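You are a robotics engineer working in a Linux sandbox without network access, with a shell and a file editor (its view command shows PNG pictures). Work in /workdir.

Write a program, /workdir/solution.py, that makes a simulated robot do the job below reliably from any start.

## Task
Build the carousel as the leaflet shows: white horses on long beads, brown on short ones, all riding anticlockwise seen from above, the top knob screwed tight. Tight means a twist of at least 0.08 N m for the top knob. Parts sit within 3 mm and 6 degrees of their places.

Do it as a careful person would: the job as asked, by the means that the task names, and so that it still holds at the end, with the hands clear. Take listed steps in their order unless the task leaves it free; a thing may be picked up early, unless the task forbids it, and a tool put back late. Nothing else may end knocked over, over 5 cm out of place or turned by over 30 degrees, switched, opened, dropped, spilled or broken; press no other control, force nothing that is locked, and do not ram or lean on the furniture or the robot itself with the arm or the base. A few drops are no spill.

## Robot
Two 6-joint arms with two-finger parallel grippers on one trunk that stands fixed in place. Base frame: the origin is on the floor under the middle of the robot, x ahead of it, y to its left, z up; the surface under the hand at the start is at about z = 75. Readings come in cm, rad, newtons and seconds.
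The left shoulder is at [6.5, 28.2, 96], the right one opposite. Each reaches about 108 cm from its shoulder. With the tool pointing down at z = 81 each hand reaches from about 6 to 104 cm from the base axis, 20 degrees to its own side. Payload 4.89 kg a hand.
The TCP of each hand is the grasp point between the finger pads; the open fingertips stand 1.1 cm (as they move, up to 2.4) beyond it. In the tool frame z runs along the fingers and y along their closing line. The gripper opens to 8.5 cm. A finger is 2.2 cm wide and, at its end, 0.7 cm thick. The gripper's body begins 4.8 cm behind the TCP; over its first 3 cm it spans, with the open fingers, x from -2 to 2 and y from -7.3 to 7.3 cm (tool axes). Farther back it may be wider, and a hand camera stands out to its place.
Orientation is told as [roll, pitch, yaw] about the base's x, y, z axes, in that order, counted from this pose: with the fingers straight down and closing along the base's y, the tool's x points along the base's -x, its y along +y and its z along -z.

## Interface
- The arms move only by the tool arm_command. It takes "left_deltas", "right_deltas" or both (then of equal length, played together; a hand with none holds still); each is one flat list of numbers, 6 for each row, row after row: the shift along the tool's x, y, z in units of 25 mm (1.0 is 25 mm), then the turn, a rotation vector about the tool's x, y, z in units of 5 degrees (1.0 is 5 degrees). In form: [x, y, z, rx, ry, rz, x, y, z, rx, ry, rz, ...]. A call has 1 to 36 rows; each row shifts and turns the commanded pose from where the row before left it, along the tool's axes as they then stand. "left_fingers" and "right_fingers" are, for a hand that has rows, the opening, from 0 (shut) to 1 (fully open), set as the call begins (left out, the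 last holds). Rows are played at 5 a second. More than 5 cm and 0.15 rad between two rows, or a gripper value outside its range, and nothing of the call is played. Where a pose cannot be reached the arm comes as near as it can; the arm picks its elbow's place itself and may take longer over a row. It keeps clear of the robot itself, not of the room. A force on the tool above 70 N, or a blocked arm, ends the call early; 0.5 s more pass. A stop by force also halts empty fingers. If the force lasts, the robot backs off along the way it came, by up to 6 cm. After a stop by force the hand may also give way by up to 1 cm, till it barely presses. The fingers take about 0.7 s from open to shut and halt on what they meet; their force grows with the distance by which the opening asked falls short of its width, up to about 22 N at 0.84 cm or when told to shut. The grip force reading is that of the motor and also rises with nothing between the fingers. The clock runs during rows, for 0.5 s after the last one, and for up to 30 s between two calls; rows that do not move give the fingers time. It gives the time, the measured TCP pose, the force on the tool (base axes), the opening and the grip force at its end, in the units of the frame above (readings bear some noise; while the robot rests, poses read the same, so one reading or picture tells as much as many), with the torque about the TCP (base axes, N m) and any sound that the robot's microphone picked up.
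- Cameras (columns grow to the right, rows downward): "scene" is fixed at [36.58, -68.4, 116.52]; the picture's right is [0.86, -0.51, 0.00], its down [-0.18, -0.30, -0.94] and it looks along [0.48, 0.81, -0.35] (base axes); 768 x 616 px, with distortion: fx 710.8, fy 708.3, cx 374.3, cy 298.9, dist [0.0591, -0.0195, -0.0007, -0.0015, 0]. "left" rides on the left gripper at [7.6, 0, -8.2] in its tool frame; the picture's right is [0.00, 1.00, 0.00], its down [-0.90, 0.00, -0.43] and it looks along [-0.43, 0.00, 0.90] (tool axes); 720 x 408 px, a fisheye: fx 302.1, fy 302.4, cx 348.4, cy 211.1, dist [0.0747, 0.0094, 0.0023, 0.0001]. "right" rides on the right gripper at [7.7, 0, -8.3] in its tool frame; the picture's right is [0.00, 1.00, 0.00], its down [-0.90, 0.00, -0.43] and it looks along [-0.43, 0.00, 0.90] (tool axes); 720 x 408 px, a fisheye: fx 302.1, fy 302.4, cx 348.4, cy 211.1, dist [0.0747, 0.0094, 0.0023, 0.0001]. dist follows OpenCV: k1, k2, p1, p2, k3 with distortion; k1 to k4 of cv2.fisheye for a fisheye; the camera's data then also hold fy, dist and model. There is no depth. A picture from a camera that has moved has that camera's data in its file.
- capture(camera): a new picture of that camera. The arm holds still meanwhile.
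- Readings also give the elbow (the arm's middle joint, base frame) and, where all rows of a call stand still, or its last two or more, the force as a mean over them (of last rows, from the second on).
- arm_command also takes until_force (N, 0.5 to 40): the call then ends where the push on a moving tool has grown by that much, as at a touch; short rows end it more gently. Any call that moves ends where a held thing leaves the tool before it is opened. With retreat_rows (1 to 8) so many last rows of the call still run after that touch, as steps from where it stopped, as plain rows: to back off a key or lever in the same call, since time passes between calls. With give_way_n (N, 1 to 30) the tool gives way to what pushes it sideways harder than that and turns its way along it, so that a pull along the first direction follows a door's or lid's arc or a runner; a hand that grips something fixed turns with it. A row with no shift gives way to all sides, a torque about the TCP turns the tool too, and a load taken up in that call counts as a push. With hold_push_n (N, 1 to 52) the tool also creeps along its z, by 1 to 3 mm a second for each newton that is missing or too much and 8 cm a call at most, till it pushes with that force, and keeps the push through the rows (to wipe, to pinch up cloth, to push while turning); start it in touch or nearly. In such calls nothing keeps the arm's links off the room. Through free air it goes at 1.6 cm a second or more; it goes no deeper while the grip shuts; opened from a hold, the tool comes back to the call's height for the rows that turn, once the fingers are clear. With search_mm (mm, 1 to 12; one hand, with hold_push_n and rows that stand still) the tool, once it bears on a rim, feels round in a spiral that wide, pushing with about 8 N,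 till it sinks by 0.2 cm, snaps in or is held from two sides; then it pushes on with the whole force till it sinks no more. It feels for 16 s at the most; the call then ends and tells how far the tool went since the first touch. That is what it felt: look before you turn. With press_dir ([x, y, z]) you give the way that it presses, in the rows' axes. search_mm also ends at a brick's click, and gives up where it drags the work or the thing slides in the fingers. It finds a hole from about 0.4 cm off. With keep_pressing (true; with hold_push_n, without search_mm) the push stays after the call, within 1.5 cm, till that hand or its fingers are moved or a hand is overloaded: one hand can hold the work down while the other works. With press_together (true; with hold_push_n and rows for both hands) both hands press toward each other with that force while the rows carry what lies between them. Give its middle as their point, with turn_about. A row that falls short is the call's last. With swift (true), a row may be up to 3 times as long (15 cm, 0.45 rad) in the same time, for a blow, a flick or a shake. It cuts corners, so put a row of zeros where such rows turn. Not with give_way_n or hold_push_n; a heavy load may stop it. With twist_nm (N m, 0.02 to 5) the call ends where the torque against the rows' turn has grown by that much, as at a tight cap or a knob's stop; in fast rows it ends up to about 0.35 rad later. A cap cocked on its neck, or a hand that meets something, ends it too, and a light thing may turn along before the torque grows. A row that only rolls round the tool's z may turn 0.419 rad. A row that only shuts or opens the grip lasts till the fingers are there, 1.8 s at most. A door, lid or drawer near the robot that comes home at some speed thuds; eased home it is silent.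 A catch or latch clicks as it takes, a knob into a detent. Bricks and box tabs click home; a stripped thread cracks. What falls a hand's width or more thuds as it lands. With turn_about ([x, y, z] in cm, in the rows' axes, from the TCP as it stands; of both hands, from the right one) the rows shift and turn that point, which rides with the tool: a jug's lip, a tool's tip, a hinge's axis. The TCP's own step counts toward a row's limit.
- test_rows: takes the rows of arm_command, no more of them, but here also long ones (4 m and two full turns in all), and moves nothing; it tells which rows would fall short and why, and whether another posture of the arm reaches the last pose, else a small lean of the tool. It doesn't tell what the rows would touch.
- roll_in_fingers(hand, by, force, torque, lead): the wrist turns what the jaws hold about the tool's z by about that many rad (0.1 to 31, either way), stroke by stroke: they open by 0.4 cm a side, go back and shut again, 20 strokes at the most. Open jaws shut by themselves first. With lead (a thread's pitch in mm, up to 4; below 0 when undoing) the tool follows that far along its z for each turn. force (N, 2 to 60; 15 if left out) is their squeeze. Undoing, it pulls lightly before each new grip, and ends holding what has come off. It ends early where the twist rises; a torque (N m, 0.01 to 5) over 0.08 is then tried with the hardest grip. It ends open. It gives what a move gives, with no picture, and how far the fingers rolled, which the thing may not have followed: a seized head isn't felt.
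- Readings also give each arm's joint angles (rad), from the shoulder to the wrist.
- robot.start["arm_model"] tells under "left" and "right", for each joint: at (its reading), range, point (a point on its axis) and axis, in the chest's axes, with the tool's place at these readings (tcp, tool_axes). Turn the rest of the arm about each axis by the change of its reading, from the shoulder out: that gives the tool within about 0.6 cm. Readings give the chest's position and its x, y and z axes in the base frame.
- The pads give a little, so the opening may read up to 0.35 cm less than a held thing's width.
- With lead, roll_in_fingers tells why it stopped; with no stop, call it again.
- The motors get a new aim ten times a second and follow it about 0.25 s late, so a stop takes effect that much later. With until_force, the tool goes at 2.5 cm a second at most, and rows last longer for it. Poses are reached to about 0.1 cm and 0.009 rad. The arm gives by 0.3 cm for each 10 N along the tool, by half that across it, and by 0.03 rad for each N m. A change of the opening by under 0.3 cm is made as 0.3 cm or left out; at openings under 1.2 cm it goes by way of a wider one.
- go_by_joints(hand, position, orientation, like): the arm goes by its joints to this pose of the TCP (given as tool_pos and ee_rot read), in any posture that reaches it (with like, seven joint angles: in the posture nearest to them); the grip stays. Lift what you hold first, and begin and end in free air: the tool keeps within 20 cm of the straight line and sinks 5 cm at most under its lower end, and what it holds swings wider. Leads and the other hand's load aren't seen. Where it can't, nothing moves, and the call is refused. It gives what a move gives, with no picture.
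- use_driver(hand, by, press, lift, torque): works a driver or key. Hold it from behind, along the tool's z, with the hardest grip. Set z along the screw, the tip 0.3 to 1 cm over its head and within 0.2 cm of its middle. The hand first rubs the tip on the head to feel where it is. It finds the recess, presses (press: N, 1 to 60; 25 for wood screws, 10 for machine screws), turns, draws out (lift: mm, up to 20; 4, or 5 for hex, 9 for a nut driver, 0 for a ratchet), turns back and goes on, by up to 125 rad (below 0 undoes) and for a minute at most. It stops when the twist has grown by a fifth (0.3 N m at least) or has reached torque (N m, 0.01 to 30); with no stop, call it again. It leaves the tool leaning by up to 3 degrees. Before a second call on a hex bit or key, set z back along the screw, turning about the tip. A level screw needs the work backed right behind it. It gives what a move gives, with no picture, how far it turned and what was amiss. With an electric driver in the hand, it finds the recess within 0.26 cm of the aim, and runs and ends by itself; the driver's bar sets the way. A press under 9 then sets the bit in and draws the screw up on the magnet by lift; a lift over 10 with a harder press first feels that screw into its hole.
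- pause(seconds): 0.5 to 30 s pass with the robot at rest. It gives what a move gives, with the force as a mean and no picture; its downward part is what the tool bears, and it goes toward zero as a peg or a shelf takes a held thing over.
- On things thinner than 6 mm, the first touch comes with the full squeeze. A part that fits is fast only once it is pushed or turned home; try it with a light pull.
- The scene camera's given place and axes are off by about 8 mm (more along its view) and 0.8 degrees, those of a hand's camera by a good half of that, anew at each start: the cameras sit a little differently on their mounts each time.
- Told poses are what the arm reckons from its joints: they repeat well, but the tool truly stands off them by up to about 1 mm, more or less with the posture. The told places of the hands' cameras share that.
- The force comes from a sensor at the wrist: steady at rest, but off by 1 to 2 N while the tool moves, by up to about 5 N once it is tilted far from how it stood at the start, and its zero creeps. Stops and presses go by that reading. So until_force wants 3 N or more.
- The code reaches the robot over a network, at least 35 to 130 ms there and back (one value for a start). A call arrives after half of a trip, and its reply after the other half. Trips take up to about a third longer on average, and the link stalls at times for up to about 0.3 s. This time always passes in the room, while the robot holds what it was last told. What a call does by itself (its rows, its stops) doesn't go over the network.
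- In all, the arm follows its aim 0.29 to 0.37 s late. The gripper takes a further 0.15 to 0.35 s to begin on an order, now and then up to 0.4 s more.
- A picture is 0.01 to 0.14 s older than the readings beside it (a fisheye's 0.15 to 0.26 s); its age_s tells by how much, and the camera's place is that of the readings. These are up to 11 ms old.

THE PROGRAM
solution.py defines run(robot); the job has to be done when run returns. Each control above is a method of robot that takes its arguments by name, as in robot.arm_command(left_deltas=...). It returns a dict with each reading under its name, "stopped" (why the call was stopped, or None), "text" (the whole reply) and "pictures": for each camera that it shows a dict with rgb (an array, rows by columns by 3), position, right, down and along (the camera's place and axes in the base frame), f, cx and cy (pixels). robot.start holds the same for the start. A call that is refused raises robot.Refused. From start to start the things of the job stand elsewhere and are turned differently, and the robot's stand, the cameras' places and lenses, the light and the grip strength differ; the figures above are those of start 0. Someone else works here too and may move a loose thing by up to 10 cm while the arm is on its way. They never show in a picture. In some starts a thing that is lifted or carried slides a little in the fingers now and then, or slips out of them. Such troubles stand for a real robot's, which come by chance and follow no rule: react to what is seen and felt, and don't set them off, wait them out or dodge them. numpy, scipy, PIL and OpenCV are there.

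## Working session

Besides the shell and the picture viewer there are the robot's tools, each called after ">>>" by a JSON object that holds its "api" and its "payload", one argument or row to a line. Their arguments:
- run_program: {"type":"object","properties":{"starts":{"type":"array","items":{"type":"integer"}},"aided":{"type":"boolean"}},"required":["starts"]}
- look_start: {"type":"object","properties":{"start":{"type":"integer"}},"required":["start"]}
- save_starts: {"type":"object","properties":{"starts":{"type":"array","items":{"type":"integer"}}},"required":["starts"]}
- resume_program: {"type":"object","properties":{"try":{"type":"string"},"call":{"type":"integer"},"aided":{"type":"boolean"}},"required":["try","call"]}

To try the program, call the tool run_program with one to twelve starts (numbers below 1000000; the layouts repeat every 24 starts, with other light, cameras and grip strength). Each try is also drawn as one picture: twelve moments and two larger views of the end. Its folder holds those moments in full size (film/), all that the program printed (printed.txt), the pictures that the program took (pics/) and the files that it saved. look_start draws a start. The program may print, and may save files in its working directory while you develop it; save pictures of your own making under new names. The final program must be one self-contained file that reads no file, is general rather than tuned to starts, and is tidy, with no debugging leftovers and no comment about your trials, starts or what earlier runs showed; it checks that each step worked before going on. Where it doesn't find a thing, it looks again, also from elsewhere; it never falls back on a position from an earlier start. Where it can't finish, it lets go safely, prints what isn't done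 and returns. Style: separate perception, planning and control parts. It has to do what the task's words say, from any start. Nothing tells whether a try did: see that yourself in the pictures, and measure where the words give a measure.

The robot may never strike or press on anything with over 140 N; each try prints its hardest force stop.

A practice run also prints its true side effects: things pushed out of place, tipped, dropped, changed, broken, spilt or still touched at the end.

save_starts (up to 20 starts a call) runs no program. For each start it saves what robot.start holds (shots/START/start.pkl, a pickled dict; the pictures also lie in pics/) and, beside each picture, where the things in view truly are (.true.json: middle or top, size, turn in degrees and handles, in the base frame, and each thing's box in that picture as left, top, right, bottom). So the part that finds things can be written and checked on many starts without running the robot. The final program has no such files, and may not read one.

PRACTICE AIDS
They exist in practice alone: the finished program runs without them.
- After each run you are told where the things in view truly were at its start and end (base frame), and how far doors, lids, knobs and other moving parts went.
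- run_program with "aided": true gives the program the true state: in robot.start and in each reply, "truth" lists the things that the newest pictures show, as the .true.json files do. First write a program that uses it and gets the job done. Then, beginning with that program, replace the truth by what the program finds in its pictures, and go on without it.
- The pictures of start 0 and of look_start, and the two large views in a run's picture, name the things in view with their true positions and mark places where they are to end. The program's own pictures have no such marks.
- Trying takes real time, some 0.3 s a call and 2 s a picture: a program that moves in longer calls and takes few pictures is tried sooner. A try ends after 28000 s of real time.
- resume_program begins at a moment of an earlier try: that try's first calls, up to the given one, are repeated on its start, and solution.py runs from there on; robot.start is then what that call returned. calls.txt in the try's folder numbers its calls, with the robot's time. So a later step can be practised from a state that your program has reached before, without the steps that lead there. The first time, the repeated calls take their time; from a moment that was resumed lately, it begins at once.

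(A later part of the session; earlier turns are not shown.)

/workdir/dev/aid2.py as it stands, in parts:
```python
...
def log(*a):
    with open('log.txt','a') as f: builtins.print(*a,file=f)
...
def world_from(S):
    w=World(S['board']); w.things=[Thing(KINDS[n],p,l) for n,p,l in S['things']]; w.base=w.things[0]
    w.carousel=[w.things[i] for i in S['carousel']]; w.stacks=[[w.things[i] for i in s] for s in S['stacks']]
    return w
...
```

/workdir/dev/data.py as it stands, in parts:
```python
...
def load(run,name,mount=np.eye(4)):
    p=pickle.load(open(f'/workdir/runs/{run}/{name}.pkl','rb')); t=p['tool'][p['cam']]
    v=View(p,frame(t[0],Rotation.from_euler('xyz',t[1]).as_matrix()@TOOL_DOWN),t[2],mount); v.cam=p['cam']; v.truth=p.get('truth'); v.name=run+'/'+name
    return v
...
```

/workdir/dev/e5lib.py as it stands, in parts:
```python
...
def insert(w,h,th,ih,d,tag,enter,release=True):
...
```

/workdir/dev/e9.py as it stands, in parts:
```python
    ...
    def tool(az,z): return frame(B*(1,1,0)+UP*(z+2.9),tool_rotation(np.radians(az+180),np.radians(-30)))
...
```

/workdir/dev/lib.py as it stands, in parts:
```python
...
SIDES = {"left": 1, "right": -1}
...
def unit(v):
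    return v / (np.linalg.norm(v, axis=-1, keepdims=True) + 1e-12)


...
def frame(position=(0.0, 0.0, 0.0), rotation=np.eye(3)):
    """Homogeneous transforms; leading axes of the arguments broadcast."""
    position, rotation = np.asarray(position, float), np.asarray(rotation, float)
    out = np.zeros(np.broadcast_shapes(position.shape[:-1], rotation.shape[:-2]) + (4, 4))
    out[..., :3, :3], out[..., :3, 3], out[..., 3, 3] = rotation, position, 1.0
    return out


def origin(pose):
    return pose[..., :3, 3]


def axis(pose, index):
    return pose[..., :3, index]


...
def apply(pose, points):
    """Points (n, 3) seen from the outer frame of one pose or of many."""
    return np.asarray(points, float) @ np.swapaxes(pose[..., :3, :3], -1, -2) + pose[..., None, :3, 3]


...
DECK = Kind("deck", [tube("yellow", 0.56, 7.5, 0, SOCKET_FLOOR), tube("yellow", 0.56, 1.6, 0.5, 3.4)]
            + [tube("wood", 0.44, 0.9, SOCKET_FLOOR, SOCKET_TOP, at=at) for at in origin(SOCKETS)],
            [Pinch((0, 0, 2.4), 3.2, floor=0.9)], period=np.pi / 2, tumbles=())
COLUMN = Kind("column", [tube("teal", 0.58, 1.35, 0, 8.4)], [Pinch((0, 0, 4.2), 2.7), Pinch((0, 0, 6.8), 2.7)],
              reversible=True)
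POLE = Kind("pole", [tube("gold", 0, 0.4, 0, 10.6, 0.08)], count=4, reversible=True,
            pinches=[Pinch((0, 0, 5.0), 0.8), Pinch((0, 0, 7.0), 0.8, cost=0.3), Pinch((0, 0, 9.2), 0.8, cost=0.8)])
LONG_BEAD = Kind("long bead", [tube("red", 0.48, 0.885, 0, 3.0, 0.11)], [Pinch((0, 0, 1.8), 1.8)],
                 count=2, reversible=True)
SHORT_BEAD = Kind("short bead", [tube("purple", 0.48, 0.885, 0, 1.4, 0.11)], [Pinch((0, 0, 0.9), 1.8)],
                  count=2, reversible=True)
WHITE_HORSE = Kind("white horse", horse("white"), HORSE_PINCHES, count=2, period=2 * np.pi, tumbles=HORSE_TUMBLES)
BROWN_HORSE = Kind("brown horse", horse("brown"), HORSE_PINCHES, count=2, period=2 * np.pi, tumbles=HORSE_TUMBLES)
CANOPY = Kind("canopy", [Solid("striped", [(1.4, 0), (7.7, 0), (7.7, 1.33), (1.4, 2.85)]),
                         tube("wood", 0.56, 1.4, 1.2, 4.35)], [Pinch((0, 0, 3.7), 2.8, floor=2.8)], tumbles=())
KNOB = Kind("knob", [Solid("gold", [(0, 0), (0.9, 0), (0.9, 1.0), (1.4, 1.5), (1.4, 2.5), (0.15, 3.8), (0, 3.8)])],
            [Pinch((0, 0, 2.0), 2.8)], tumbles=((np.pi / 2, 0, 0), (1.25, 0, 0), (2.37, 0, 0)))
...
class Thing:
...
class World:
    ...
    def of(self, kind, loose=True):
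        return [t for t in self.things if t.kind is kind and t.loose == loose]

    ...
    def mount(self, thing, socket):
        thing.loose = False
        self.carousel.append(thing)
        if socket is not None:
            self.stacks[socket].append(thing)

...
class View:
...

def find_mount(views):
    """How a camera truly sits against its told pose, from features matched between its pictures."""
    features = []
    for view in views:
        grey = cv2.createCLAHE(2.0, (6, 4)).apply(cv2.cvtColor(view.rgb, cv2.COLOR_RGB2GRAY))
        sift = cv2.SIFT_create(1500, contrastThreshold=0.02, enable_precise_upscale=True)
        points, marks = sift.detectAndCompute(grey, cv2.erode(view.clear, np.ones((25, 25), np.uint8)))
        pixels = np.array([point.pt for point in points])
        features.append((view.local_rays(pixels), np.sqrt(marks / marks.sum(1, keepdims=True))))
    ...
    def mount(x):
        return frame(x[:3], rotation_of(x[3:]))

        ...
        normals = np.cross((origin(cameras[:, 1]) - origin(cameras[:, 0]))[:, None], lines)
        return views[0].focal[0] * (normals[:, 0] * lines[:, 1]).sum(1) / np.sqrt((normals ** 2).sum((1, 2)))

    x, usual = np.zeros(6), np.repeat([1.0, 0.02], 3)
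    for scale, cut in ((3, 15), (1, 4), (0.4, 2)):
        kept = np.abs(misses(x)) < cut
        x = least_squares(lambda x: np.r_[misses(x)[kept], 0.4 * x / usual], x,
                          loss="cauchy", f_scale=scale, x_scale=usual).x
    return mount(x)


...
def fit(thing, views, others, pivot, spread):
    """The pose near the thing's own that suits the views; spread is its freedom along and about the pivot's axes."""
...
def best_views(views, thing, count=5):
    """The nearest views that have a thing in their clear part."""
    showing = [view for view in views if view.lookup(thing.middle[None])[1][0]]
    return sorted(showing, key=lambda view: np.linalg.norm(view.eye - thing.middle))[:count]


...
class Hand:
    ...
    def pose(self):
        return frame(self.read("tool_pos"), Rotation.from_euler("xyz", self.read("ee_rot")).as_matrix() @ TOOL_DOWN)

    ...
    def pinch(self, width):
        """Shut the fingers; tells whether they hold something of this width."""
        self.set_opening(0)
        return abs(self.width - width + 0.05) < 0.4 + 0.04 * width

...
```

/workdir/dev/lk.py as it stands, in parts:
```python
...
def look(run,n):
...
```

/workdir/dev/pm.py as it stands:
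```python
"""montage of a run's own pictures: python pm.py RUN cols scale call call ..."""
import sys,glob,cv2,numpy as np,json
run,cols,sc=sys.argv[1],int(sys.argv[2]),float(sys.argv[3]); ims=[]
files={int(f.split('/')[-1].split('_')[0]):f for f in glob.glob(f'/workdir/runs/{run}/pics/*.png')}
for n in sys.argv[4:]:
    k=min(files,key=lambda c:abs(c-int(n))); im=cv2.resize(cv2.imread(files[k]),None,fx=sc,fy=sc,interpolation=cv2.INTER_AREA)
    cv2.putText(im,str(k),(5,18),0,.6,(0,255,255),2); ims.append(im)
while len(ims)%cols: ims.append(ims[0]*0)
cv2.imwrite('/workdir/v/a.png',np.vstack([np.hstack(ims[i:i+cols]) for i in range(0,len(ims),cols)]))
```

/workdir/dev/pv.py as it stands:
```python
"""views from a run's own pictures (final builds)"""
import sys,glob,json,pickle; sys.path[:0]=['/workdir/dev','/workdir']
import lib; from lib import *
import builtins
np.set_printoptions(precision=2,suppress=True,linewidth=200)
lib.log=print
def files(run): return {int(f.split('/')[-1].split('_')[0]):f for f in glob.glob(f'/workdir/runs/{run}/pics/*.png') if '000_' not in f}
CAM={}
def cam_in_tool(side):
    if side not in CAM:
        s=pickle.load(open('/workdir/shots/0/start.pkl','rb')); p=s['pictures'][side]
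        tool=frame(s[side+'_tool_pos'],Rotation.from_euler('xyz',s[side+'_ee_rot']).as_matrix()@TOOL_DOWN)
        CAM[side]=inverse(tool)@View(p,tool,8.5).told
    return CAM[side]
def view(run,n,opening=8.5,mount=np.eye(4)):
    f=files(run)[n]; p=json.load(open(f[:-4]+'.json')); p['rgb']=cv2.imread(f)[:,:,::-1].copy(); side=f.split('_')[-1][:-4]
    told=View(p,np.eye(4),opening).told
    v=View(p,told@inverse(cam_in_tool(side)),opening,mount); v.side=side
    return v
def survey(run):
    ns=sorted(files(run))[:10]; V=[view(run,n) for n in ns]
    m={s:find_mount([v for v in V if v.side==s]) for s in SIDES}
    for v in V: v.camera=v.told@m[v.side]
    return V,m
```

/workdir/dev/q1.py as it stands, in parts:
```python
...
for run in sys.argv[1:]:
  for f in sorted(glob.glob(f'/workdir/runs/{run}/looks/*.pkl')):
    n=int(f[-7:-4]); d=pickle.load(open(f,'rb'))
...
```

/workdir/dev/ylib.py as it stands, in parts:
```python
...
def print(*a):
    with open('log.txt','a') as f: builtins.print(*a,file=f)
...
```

```bash
cd /workdir/dev; cat lk.py | head -30; ls -d ../runs/0{15,16,17,18,19,20,21,22,23}_* | wc -l; grep -n "FETCH\|held\|home\|examine\|seated" ../runs/022_start96/log.txt | sed -n 1,30p | cut -c1-150; grep -c . ../runs/022_start96/log.txt; du -sh ../runs; df -h /workdir | tail -1
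```

```text
"""helpers to replay looks"""
import sys,os,pickle,time,glob; sys.path[:0]=['/workdir/dev','/workdir']
import lib
from lib import *
exec(open('/workdir/dev/aid2.py').read().split('_run=run')[0])
lib.log=print
src=open('/workdir/dev/data.py').read(); exec(src[src.index('def overlay'):])
def look(run,n):
    d=pickle.load(open(f'/workdir/runs/{run}/looks/{n:03d}.pkl','rb')); d['rgb']=cv2.imdecode(d['rgb'],1)
    m=d['state']['mounts'][d['side']]
    v=View(d,d['tool'],d['width'],np.eye(4) if m is None else m); v.truth=d['truth']; v.S=d['state']; v.side=d['side']
    w=world_from(v.S) if 'board' in v.S else None
    v.load=None
    if w and v.side in v.S['loads']:
        i,p,ih,wd=v.S['loads'][v.side]; v.load=Load(w.things[i],Pinch(**p),ih,wd)
    return v,w
def full(v): return np.ascontiguousarray(v.rgb[:,:,::-1])
if __name__=='__main__':
    sheet([label(full(look(a.split(':')[0],int(a.split(':')[1]))[0]),a) for a in sys.argv[1:]],2)
42
45:FETCH deck [89.23 34.55 77.59] left (-12, 50) w 3.2 open 4.7 cost 0.5 [-1.86  0.4   4.08]
48:   examine deck [sup 0.70 n 268] [ 0.05  0.   -0.04]
61:   held deck [sup 0.73 n 262] [ 0.02 -0.12 -0.13] [-0.12 -0.23  0.67]
73:   home [-0.05  0.05 -0.17]
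78:   seated deck [sup 0.82 n 231] [ 0.02 -0.   -0.2 ] [ 0.06 -0.19  0.03]
80:FETCH column [66.62 23.33 80.11] left (168, 30) w 2.7 open 4.2 cost 0.2 [ 1.14 -0.24  4.35]
83:   examine column [sup 0.87 n 59] [-0.11  0.04  0.01]
94:   held column [sup 0.64 n 60] [0.12 0.05 0.06] [-0.25 -0.24  0.05]
105:   home [-0.01 -0.08  0.07]
109:   seated column [sup 0.95 n 37] [-0.02 -0.04  0.13] [ 0.19 -0.06 -0.  ]
111:FETCH pole [74.01 29.42 81.21] left (-156, 30) w 0.8 open 2.3 cost 0.2 [1.06 0.47 4.35]
114:   examine pole [sup 0.82 n 14] [-0.14  0.09 -0.  ]
122:   held pole [sup 0.69 n 22] [ 0.13  0.12 -0.13] [-0.6  -0.16  0.15]
130:   home [-0.01 -0.01 -0.19]
135:   seated pole [sup 0.80 n 13] [ 0.   -0.01 -0.04] [ 0.09 -0.01 -0.  ]
136:FETCH pole [74.   24.41 81.2 ] left (-168, 30) w 0.8 open 2.3 cost 0.2 [1.14 0.24 4.35]
139:   examine pole [sup 0.84 n 14] [-0.12  0.06 -0.  ]
147:   held pole [sup 0.56 n 22] [ 0.15  0.13 -0.02] [-0.29 -0.67  0.13]
160:   home [ 0.02  0.01 -0.11]
165:   seated pole [sup 0.83 n 14] [ 0.01 -0.   -0.05] [ 0.02  0.09 -0.  ]
177:FETCH pole [73.97 19.41 81.2 ] left (-156, 30) w 0.8 open 2.3 cost 0.2 [1.06 0.47 4.35]
180:   examine pole [sup 0.75 n 14] [-0.1   0.05 -0.  ]
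188:   held pole [sup 0.66 n 20] [ 0.14  0.2  -0.19] [-0.04 -0.38  0.19]
196:   home [ 0.03 -0.   -0.2 ]
201:   seated pole [sup 0.72 n 14] [ 0.01 -0.   -0.03] [ 0.05  0.12 -0.  ]
213:FETCH pole [73.95 14.43 81.19] left (-36, 30) w 0.8 open 2.3 cost 0.2 [-0.94  0.68  4.35]
217:   examine pole [sup 0.85 n 14] [-0.03 -0.1  -0.  ]
225:   held pole [sup 0.59 n 22] [-0.06 -0.02 -0.02] [ 1.01  0.17 -0.03]
238:   home [ 0.    0.04 -0.16]
243:   seated pole [sup 0.76 n 14] [ 0.01 -0.01  0.03] [ 0.11  0.19 -0.  ]
944
5.4G	../runs
/dev/vda        252G  6.9G   75G   9% /
```

```bash
cd /workdir/dev; cat > cm1.py <<'E'
import re
from lk import *
lib.log=lambda *a:None
def nums(s): return np.array([float(x) for x in s.split()])
def logstats(run):
    out={s:{'held':[],'home':[]} for s in SIDES}; side=None; first=False
    for l in open(f'/workdir/runs/{run}/log.txt'):
        m=re.match(r'FETCH (.*?) \[.*?\] (left|right)',l)
        if m: kind,side,first=m[1],m[2],True; up=True
        m=re.match(r'\s+held (.*?) \[sup (\S+) n \d+\] \[(.*?)\]',l)
        if m and first: out[side]['held'].append((kind,nums(m[3])[2])); first=False
        m=re.match(r'\s+home \[(.*?)\]',l)
        if m: out[side]['home'].append((kind,nums(m[1])[2]))
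    return out
if __name__=='__main__':
  R=[]
  for d in sorted(glob.glob('/workdir/runs/0[12]*_start*')):
    run=d.split('/')[-1]
    if run<'015' or not os.path.exists(d+'/looks/011.pkl') or not os.path.exists(d+'/state_0034.pkl'): continue
    S=pickle.load(open(d+'/state_0034.pkl','rb')); w=world_from(S); st=logstats(run)
    V=[look(run,n)[0] for n in range(10)]
    for side in SIDES:
        W=[v for v in V if v.side==side]
        for v in W: v.camera=v.told@S['mounts'][side]
        z=[]
        for t in [w.base]+w.of(DECK)+w.of(CANOPY):
            r=fit(t,best_views(W,t,8),w.things,t.pose,np.array([.3,.3,.3,0,0,0])); z.append(r.pose[2,3]-t.pose[2,3] if r.support>.4 else np.nan)
        h=[x for k,x in st[side]['held'] if 'horse' not in k]; hm=[x for k,x in st[side]['home']]
        print(run,side[0],'mount',origin(S['mounts'][side]),'dz',np.array(z),'held %.2f (%d)'%(np.median(h) if h else np.nan,len(h)),'home max %.2f'%(max(hm) if hm else np.nan),flush=True)
        R.append((SIDES[side],*z,np.median(h) if len(h)>2 else np.nan))
  pickle.dump(np.array(R),open('/tmp/cm1.pkl','wb'))
E
OMP_NUM_THREADS=2 timeout 570 python cm1.py 2>&1 | sed 's/_start//' | cut -c1-110
```

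```text
01549 l mount [-0.07  0.13  0.01] dz [-0.22 -0.16 -0.15] held -0.04 (6) home max 0.17
01549 r mount [ 0.13  0.45 -0.22] dz [0.04 0.09 0.15] held -0.04 (6) home max 0.22
01555 l mount [ 0.16 -0.09  0.53] dz [-0.19 -0.2  -0.15] held -0.16 (7) home max 2.26
01555 r mount [ 0.06  0.05 -0.8 ] dz [0.05 0.04 0.03] held -0.01 (7) home max 0.12
01568 l mount [0.59 0.46 0.84] dz [-0.1  -0.19 -0.05] held -0.14 (7) home max 2.53
01568 r mount [-0.    0.65  0.79] dz [ 0.08 -0.03  0.25] held 0.03 (6) home max 0.27
01570 l mount [-0.18 -0.28  0.67] dz [-0.2  -0.15 -0.13] held -0.11 (7) home max 0.07
01570 r mount [0.29 0.05 0.43] dz [0.12 0.14 0.26] held 0.05 (5) home max 0.24
01850 l mount [0.17 0.16 0.  ] dz [-0.14 -0.1  -0.02] held -0.12 (6) home max 0.16
01850 r mount [-0.2   0.59 -0.66] dz [-0.15 -0.07  0.03] held -0.17 (6) home max -0.02
01859 l mount [0.68 0.14 0.87] dz [-0.2  -0.23 -0.14] held -0.15 (5) home max 0.68
01859 r mount [-0.33 -0.31  0.12] dz [0.09 0.01 0.18] held 0.03 (7) home max 0.21
01861 l mount [ 0.17  0.15 -0.  ] dz [-0.08 -0.2  -0.02] held -0.11 (10) home max 0.13
01861 r mount [ 0.24 -0.58  0.32] dz [-0.05  0.02  0.05] held -0.04 (4) home max 0.07
01862 l mount [-0.53 -0.06 -0.58] dz [-0.07 -0.05 -0.06] held -0.03 (6) home max 0.22
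01862 r mount [-0.03  0.43  0.13] dz [ 0.01 -0.01  0.15] held -0.04 (7) home max 0.15
01865 l mount [0.08 0.17 0.72] dz [-0.05 -0.1   0.09] held -0.12 (6) home max 1.81
01865 r mount [0.44 0.32 0.16] dz [ 0.07 -0.01  0.12] held -0.06 (6) home max 0.09
01867 l mount [ 0.4   0.21 -0.55] dz [-0.13 -0.18 -0.03] held -0.09 (5) home max 0.76
01867 r mount [ 0.26 -0.35 -0.05] dz [0.1  0.06 0.23] held 0.02 (8) home max 0.19
01869 l mount [ 0.27  0.37 -0.22] dz [-0.26 -0.28 -0.11] held -0.16 (7) home max 0.08
01869 r mount [ 0.04 -0.08 -0.15] dz [ 0.04 -0.02  0.24] held -0.06 (6) home max 0.20
01871 l mount [-0.33  0.47 -0.03] dz [-0.15 -0.18 -0.08] held -0.12 (9) home max 0.17
01871 r mount [ 0.1  -0.06  0.83] dz [0.04 0.08 0.17] held 0.09 (2) home max -0.12
02072 l mount [ 0.37 -0.11 -0.42] dz [-0.15 -0.29 -0.1 ] held -0.14 (1) home max nan
02072 r mount [ 0.36 -0.04  0.6 ] dz [ 0.04 -0.03  0.2 ] held nan (0) home max nan
02075 l mount [0.18 0.23 0.88] dz [-0.21 -0.24 -0.13] held -0.21 (6) home max 0.04
02075 r mount [0.36 0.13 0.46] dz [0.12 0.08 0.22] held 0.01 (6) home max 0.18
02076 l mount [ 0.36  0.37 -0.63] dz [-0.04 -0.02 -0.02] held -0.06 (9) home max 0.25
02076 r mount [-0.16  0.17  1.34] dz [0.18 0.16 0.22] held 0.03 (3) home max 0.25
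02081 l mount [0.14 0.18 1.58] dz [-0.13 -0.12 -0.03] held -0.04 (6) home max 0.21
02081 r mount [ 0.61  0.13 -0.36] dz [0.12 0.05 0.28] held -0.01 (6) home max 0.23
02082 l mount [ 0.15  0.48 -0.29] dz [-0.17 -0.16 -0.07] held -0.05 (5) home max 0.11
02082 r mount [0.6  0.06 0.06] dz [0.08 0.06 0.16] held -0.04 (7) home max 0.22
02084 l mount [ 0.21  0.58 -0.46] dz [-0.2  -0.18 -0.1 ] held -0.10 (7) home max 0.15
02084 r mount [0.2  0.29 0.77] dz [0.03 0.01 0.11] held -0.05 (5) home max 0.16
02087 l mount [ 0.32  0.41 -0.51] dz [-0.12 -0.15 -0.1 ] held -0.21 (8) home max 0.10
02087 r mount [ 0.57 -0.42  0.69] dz [ 0.05 -0.    0.12] held 0.05 (4) home max 7.02
02088 l mount [ 0.27 -0.12 -0.57] dz [-0.21 -0.2  -0.19] held -0.12 (8) home max 0.63
02088 r mount [ 0.07  0.17 -0.16] dz [0.04 0.06 0.17] held -0.05 (4) home max 0.18
02090 l mount [ 0.34 -0.05 -0.57] dz [-0.05 -0.09 -0.03] held -0.01 (8) home max 0.20
02090 r mount [-0.05 -0.29  0.35] dz [-0.01 -0.01  0.09] held -0.05 (4) home max 0.10
02095 l mount [-0.05 -0.04  0.5 ] dz [-0.24 -0.19 -0.18] held -0.16 (9) home max 0.07
02095 r mount [ 0.11 -0.11  0.5 ] dz [0.09 0.09 0.19] held 0.07 (4) home max 0.17
022101 l mount [0.52 0.51 0.1 ] dz [-0.18 -0.25 -0.05] held -0.10 (7) home max -0.10
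022101 r mount [ 0.45 -0.03 -0.5 ] dz [-0.13 -0.09  0.02] held -0.09 (5) home max 0.07
022102 l mount [-0.46  0.4   0.68] dz [-0.21 -0.22 -0.14] held -0.02 (2) home max 6.27
022102 r mount [-0.47  0.18  0.38] dz [0.11 0.05 0.2 ] held nan (0) home max nan
022103 l mount [-0.21 -0.09 -0.55] dz [-0.15 -0.15 -0.14] held -0.07 (8) home max 0.80
022103 r mount [-0.37  0.33 -0.42] dz [ 0.02 -0.01  0.23] held -0.10 (6) home max 0.12
022104 l mount [ 0.   -0.45  0.34] dz [-0.24 -0.22 -0.1 ] held -0.07 (6) home max 0.05
022104 r mount [-0.4  0.2 -0.2] dz [ 0.03 -0.02  0.15] held -0.01 (4) home max -0.06
022116 l mount [-0.42 -0.32 -0.63] dz [-0.12 -0.12 -0.08] held -0.01 (7) home max 0.16
022116 r mount [-0.02  0.2  -0.72] dz [0.02 0.03 0.14] held -0.04 (6) home max 0.48
02296 l mount [ 0.09  0.06 -0.27] dz [-0.15 -0.19 -0.12] held -0.13 (7) home max 0.07
02296 r mount [-0.27  0.11  1.02] dz [0.04 0.06 0.21] held -0.11 (5) home max 0.18
02297 l mount [-0.14 -0.03 -0.84] dz [-0.19 -0.16 -0.19] held -0.04 (6) home max 0.10
02297 r mount [0.3  0.34 0.15] dz [0.14 0.2  0.24] held -0.01 (6) home max 0.27
023198 l mount [-0.21  0.24  0.05] dz [-0.22 -0.11 -0.14] held -0.04 (8) home max 0.10
023198 r mount [-0.05 -0.11  0.52] dz [0.06 0.07 0.18] held -0.06 (8) home max 0.16
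023200 l mount [ 0.05 -0.12  1.39] dz [-0.18 -0.25 -0.07] held -0.17 (6) home max 0.23
023200 r mount [-0.04  0.4  -0.99] dz [-0.02 -0.12  0.15] held -0.03 (6) home max 0.13
023201 l mount [-0.31  0.27  1.07] dz [-0.21 -0.15 -0.1 ] held -0.10 (5) home max 0.09
023201 r mount [0.06 0.24 0.07] dz [ 0.01 -0.01  0.08] held -0.01 (1) home max nan
023202 l mount [ 0.34 -0.3  -0.35] dz [-0.34 -0.02 -0.26] held -0.01 (5) home max -0.11
023202 r mount [-0.23 -0.13 -1.03] dz [0.15 0.44 0.29] held 0.03 (8) home max 0.10
023203 l mount [-0.28  0.42 -0.46] dz [-0.14 -0.15 -0.08] held -0.08 (6) home max 0.16
023203 r mount [ 0.18 -0.3  -0.16] dz [0.16 0.11 0.22] held 0.04 (3) home max -0.03
023204 l mount [-0.01 -0.22  0.34] dz [-0.15 -0.13 -0.07] held -0.12 (7) home max 0.16
023204 r mount [ 0.35  0.21 -0.27] dz [0.15 0.07 0.21] held 0.10 (9) home max -0.07
023205 l mount [ 0.27 -0.36  0.99] dz [-0.2  -0.25 -0.12] held -0.21 (10) home max 0.05
023205 r mount [ 0.08  0.04 -0.92] dz [0.07 0.04 0.2 ] held 0.09 (4) home max 0.04
```

```bash
cd /workdir/dev; cat > cm2.py <<'E'
from pv import *
import inspect
src=inspect.getsource(find_mount).replace('    return mount(x)\n','    return dict(locals())\n').replace('def find_mount','def fm')
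exec(src)
def diag(V,show=False):
    L=fm(V); x=L['x']; m=L['misses'](x); P=L['pairs']
    print('x',x[:3],np.degrees(x[3:]),'n',len(m),'inl',(abs(m)<2).sum(),(abs(m)<.5).sum(),'cost',np.log1p((np.minimum(abs(m),4)/.4)**2).sum().round())
    for p in np.unique(P,axis=0):
        k=(P==p).all(1); g=k&(abs(m)<2); print('   ',p,k.sum(),g.sum(),'med %.2f rms %.2f'%(np.median(m[g]),np.sqrt(np.mean(m[g]**2))) if g.any() else '')
    return L
if __name__=='__main__':
  for s in (303,304):
    run=f'024_start{s}'; V=[view(run,n) for n in sorted(files(run))[:5]]; L=diag(V)
    for dz in (-.6,-.3,.3,.6):
        x=L['x']+np.r_[0,0,dz,0,0,0]; usual=np.repeat([1,.02],3); mi=L['misses']
        for scale,cut in((1,4),(.4,2),(.4,2)):
            k=abs(mi(x))<cut; x=least_squares(lambda x:np.r_[mi(x)[k],.4*x/usual],x,loss='cauchy',f_scale=scale,x_scale=usual).x
        print('  from',dz,x[:3],np.log1p((np.minimum(abs(mi(x)),4)/.4)**2).sum().round())
E
python cm2.py; cd ..; python dev/pm.py 024_start303 3 0.7 6 10 14 17 21 26
```

```text
x [-0.36  0.04 -0.74] [-0.08 -0.04 -0.01] n 1200 inl 755 530 cost 2553.0
    [0 1] 102 59 med -0.27 rms 0.79
    [0 2] 98 52 med -0.18 rms 0.67
    [0 3] 75 38 med 0.03 rms 0.65
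    [0 4] 86 41 med 0.26 rms 0.64
    [1 2] 130 90 med 0.38 rms 0.80
    [1 3] 147 89 med 0.15 rms 0.48
    [1 4] 162 116 med -0.12 rms 0.37
    [2 3] 109 63 med -0.01 rms 0.45
    [2 4] 73 41 med -0.26 rms 0.52
    [3 4] 218 166 med -0.02 rms 0.45
  from -0.6 [-0.36  0.04 -0.74] 2553.0
  from -0.3 [-0.36  0.04 -0.74] 2553.0
  from 0.3 [-0.36  0.04 -0.74] 2553.0
  from 0.6 [-0.36  0.04 -0.74] 2553.0
x [-0.19 -0.39 -0.91] [-0.44 -0.12 -0.23] n 1407 inl 977 768 cost 2488.0
    [0 1] 116 75 med -0.09 rms 0.49
    [0 2] 132 90 med -0.04 rms 0.53
    [0 3] 87 48 med 0.11 rms 0.43
    [0 4] 81 49 med 0.01 rms 0.58
    [1 2] 152 106 med 0.14 rms 0.60
    [1 3] 199 151 med 0.01 rms 0.43
    [1 4] 202 156 med -0.06 rms 0.40
    [2 3] 113 62 med -0.07 rms 0.65
    [2 4] 74 39 med -0.02 rms 0.55
    [3 4] 251 201 med 0.05 rms 0.47
  from -0.6 [-0.19 -0.39 -0.91] 2488.0
  from -0.3 [-0.19 -0.39 -0.91] 2488.0
  from 0.3 [-0.19 -0.39 -0.91] 2488.0
  from 0.6 [-0.19 -0.39 -0.91] 2488.0
```

View /workdir/v/a.png

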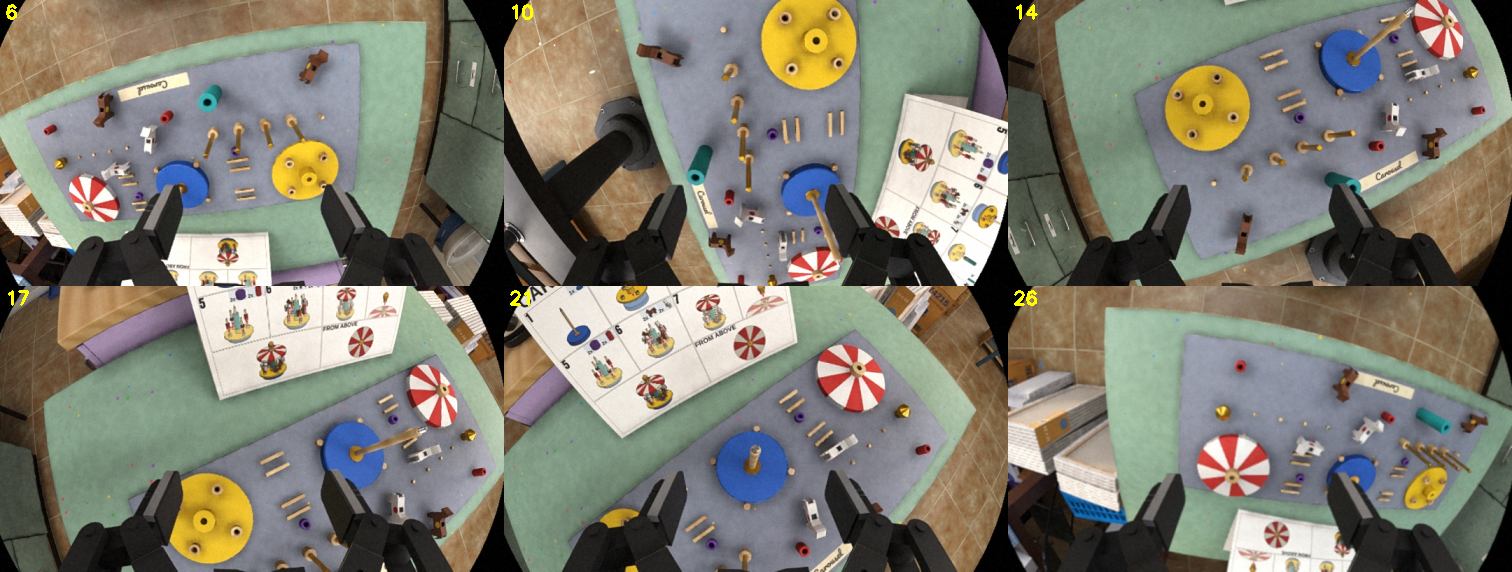

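```bash
cd /workdir/dev; python - <<'E'
from cm2 import *
for s in (303,304,302):
    run=f'024_start{s}'; ns=sorted(files(run))[:5]; V=[view(run,n) for n in ns]
    print(s,[json.load(open(files(run)[n][:-4]+'.json'))['age_s'] for n in ns]); print(np.array([v.eye for v in V]).ravel())
    for k in range(5):
        L=fm([v for i,v in enumerate(V) if i!=k]); m=L['misses'](L['x']); print('  without',k,L['x'][:3],np.degrees(L['x'][3:]),'share<.5 %.2f'%((abs(m)<.5).sum()/(abs(m)<2).sum()))
E
head -18 ../runs/024_start303/calls.txt | tr '\n' ';'
```

```text
303 [0.191, 0.176, 0.188, 0.176, 0.177]
[ 60.37  23.23 114.3   77.35  31.6  109.2   77.25  26.55 111.7   88.51  23.67 111.27  82.45   6.68 112.3 ]
  without 0 [-0.15 -0.01 -0.16] [ 0.04 -0.09  0.1 ] share<.5 0.79
  without 1 [-0.42  0.05 -0.21] [-0.03  0.03  0.05] share<.5 0.79
  without 2 [-0.4  -0.12 -0.68] [-0.22 -0.   -0.03] share<.5 0.79
  without 3 [-0.4   0.06 -0.51] [-0.11  0.    0.1 ] share<.5 0.67
  without 4 [-0.45  0.13 -0.86] [-0.11  0.08 -0.16] share<.5 0.68
304 [0.176, 0.196, 0.175, 0.187, 0.186]
[ 60.29  23.3  114.32  77.29  31.68 109.24  77.18  26.69 111.8   88.34  23.63 111.26  82.39   6.68 112.29]
  without 0 [-0.17 -0.4  -0.7 ] [-0.35 -0.08 -0.17] share<.5 0.79
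  without 1 [-0.19 -0.31 -0.86] [-0.37 -0.11 -0.23] share<.5 0.76
  without 2 [-0.19 -0.4  -0.9 ] [-0.45 -0.13 -0.27] share<.5 0.81
  without 3 [-0.2  -0.38 -0.87] [-0.45 -0.12 -0.2 ] share<.5 0.78
  without 4 [-0.21 -0.36 -0.96] [-0.45 -0.1  -0.25] share<.5 0.77
302 [0.197, 0.216, 0.208, 0.192, 0.212]
[ 60.34  23.38 114.25  77.33  31.69 109.24  77.1   26.79 111.8   88.33  23.72 111.29  82.38   6.77 112.21]
  without 0 [ 0.01 -0.12  1.46] [-0.07  0.32  0.25] share<.5 0.80
  without 1 [-0.03  0.01  0.94] [-0.08  0.3   0.18] share<.5 0.82
  without 2 [-0.06 -0.12  1.24] [-0.13  0.32  0.18] share<.5 0.81
  without 3 [-0.03 -0.08  1.26] [-0.12  0.3   0.21] share<.5 0.78
  without 4 [-0.05 -0.05  1.12] [-0.12  0.31  0.22] share<.5 0.77
1 1.3 s arm_command;2 3.7 s arm_command;3 5.4 s arm_command;4 6.5 s pause;5 6.6 s capture;6 9.8 s arm_command;7 10.9 s pause;8 11.0 s capture;9 18.5 s arm_command;10 19.6 s pause;11 19.7 s capture;12 21.5 s arm_command;13 22.6 s pause;14 22.7 s capture;15 24.4 s arm_command;16 25.5 s pause;17 25.6 s capture;18 29.4 s arm_command;
```

```bash
cd /workdir/dev; cat > cm3.py <<'E'
from lk import *
import inspect
lib.log=lambda *a:None
src=inspect.getsource(find_mount).replace('    return mount(x)\n','    return dict(locals())\n').replace('def find_mount','def fm')
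exec(src)
def rise(W,m,base):
    for v in W: v.camera=v.told@m
    B=best_views(W,base,8); r=fit(base,B,[],base.pose,np.array([.4,.4,.4,0,0,0]))
    return r.pose[2,3]-base.pose[2,3],np.mean([-v.camera[2,2] for v in B])
def variants(W,base):
    L=fm(W); x=L['x']; m0=L['mount'](x); dz,c=rise(W,m0,base); m1=m0@frame((0,0,dz/c))
    usual=np.repeat([1,.02],3); mi=L['misses']; a=x[2]+dz/c; x=x.copy(); x[2]=a
    for it in range(2):
        for scale,cut in((1,4),(.4,2)):
            k=abs(mi(x))<cut; f=lambda y:np.insert(y,2,a)
            x=f(least_squares(lambda y:np.r_[mi(f(y))[k],.4*f(y)/usual],np.delete(x,2),loss='cauchy',f_scale=scale,x_scale=np.delete(usual,2)).x)
        d2,c=rise(W,L['mount'](x),base); a+=d2/c; x[2]=a
    return [m0,m1,L['mount'](x)]
if __name__=='__main__':
  R=[]; part=int(sys.argv[1])
  for d in sorted(glob.glob('/workdir/runs/0[12]*_start*'))[part::2]:
    run=d.split('/')[-1]
    if run<'015' or not os.path.exists(d+'/looks/040.pkl') or not os.path.exists(d+'/state_0034.pkl'): continue
    w=world_from(pickle.load(open(d+'/state_0034.pkl','rb'))); V=[look(run,n)[0] for n in range(10)]
    M={s:variants([v for v in V if v.side==s],w.base) for s in SIDES}; del V
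    seen=set(); O={s:[] for s in SIDES}
    for f in sorted(glob.glob(d+'/looks/*.pkl'))[10:]:
        D=pickle.load(open(f,'rb')); ld=D['state'].get('loads',{}).get(D['side'])
        if not ld or ld[0] in seen: continue
        seen.add(ld[0]); v,ww=look(run,int(f[-7:-4])); k=v.load.thing.kind
        if k not in(COLUMN,LONG_BEAD,SHORT_BEAD,KNOB,WHITE_HORSE,BROWN_HORSE,POLE): continue
        t=Thing(k,v.tool@v.load.in_hand); pv=frame(apply(t.pose,[v.load.pinch.centre])[0],v.tool[:3,:3]); o=[]
        if not t.upright: continue
        for m in M[v.side]:
            v.camera=v.told@m; r=fit(t,[v],[],pv,np.array([.25,.25,.25,.01,.01,.01])); e=Thing(k,r.pose).middle-t.middle
            o.append([e[2],e@axis(v.tool,1),e@unit(axis(v.tool,0)*(1,1,0)),r.support])
        O[v.side].append(o)
    for s in SIDES:
        if len(O[s])>2: R.append((run,s,np.median(O[s],0),M[s]))
  pickle.dump(R,open(f'/tmp/cm3_{part}.pkl','wb'))
E
(OMP_NUM_THREADS=1 timeout 570 python cm3.py 0 & OMP_NUM_THREADS=1 timeout 570 python cm3.py 1; wait); python - <<'E'
import pickle,numpy as np
np.set_printoptions(precision=3,suppress=True)
R=sum((pickle.load(open(f'/tmp/cm3_{i}.pkl','rb')) for i in(0,1)),[])
for s in('left','right'):
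    A=np.array([r[2] for r in R if r[1]==s]); print(s,len(A),'cols: up, closing line, ahead, support'); print('mean\n',A.mean(0),'\nsd\n',A.std(0),'\nmaxabs\n',abs(A).max(0))
E
```

```text
left 34 cols: up, closing line, ahead, support
mean
 [[-0.108  0.053 -0.012  0.726]
 [ 0.023  0.055 -0.04   0.733]
 [ 0.003  0.029 -0.067  0.728]] 
sd
 [[0.067 0.066 0.04  0.041]
 [0.05  0.066 0.04  0.04 ]
 [0.051 0.067 0.044 0.045]] 
maxabs
 [[0.243 0.199 0.133 0.811]
 [0.154 0.199 0.13  0.798]
 [0.128 0.137 0.175 0.801]]
right 30 cols: up, closing line, ahead, support
mean
 [[ 0.005  0.034 -0.009  0.81 ]
 [-0.039  0.034  0.003  0.81 ]
 [-0.035  0.027  0.012  0.81 ]] 
sd
 [[0.073 0.043 0.039 0.035]
 [0.067 0.043 0.048 0.035]
 [0.061 0.041 0.053 0.035]] 
maxabs
 [[0.178 0.118 0.138 0.878]
 [0.157 0.118 0.135 0.873]
 [0.158 0.113 0.128 0.878]]
```

```bash
cd /workdir; python dev/pm.py 024_start303 3 0.7 915 962 1010 1020 1027 1033 1036 1047 1238 1257 1260 1331
```

```text
(no output)
```

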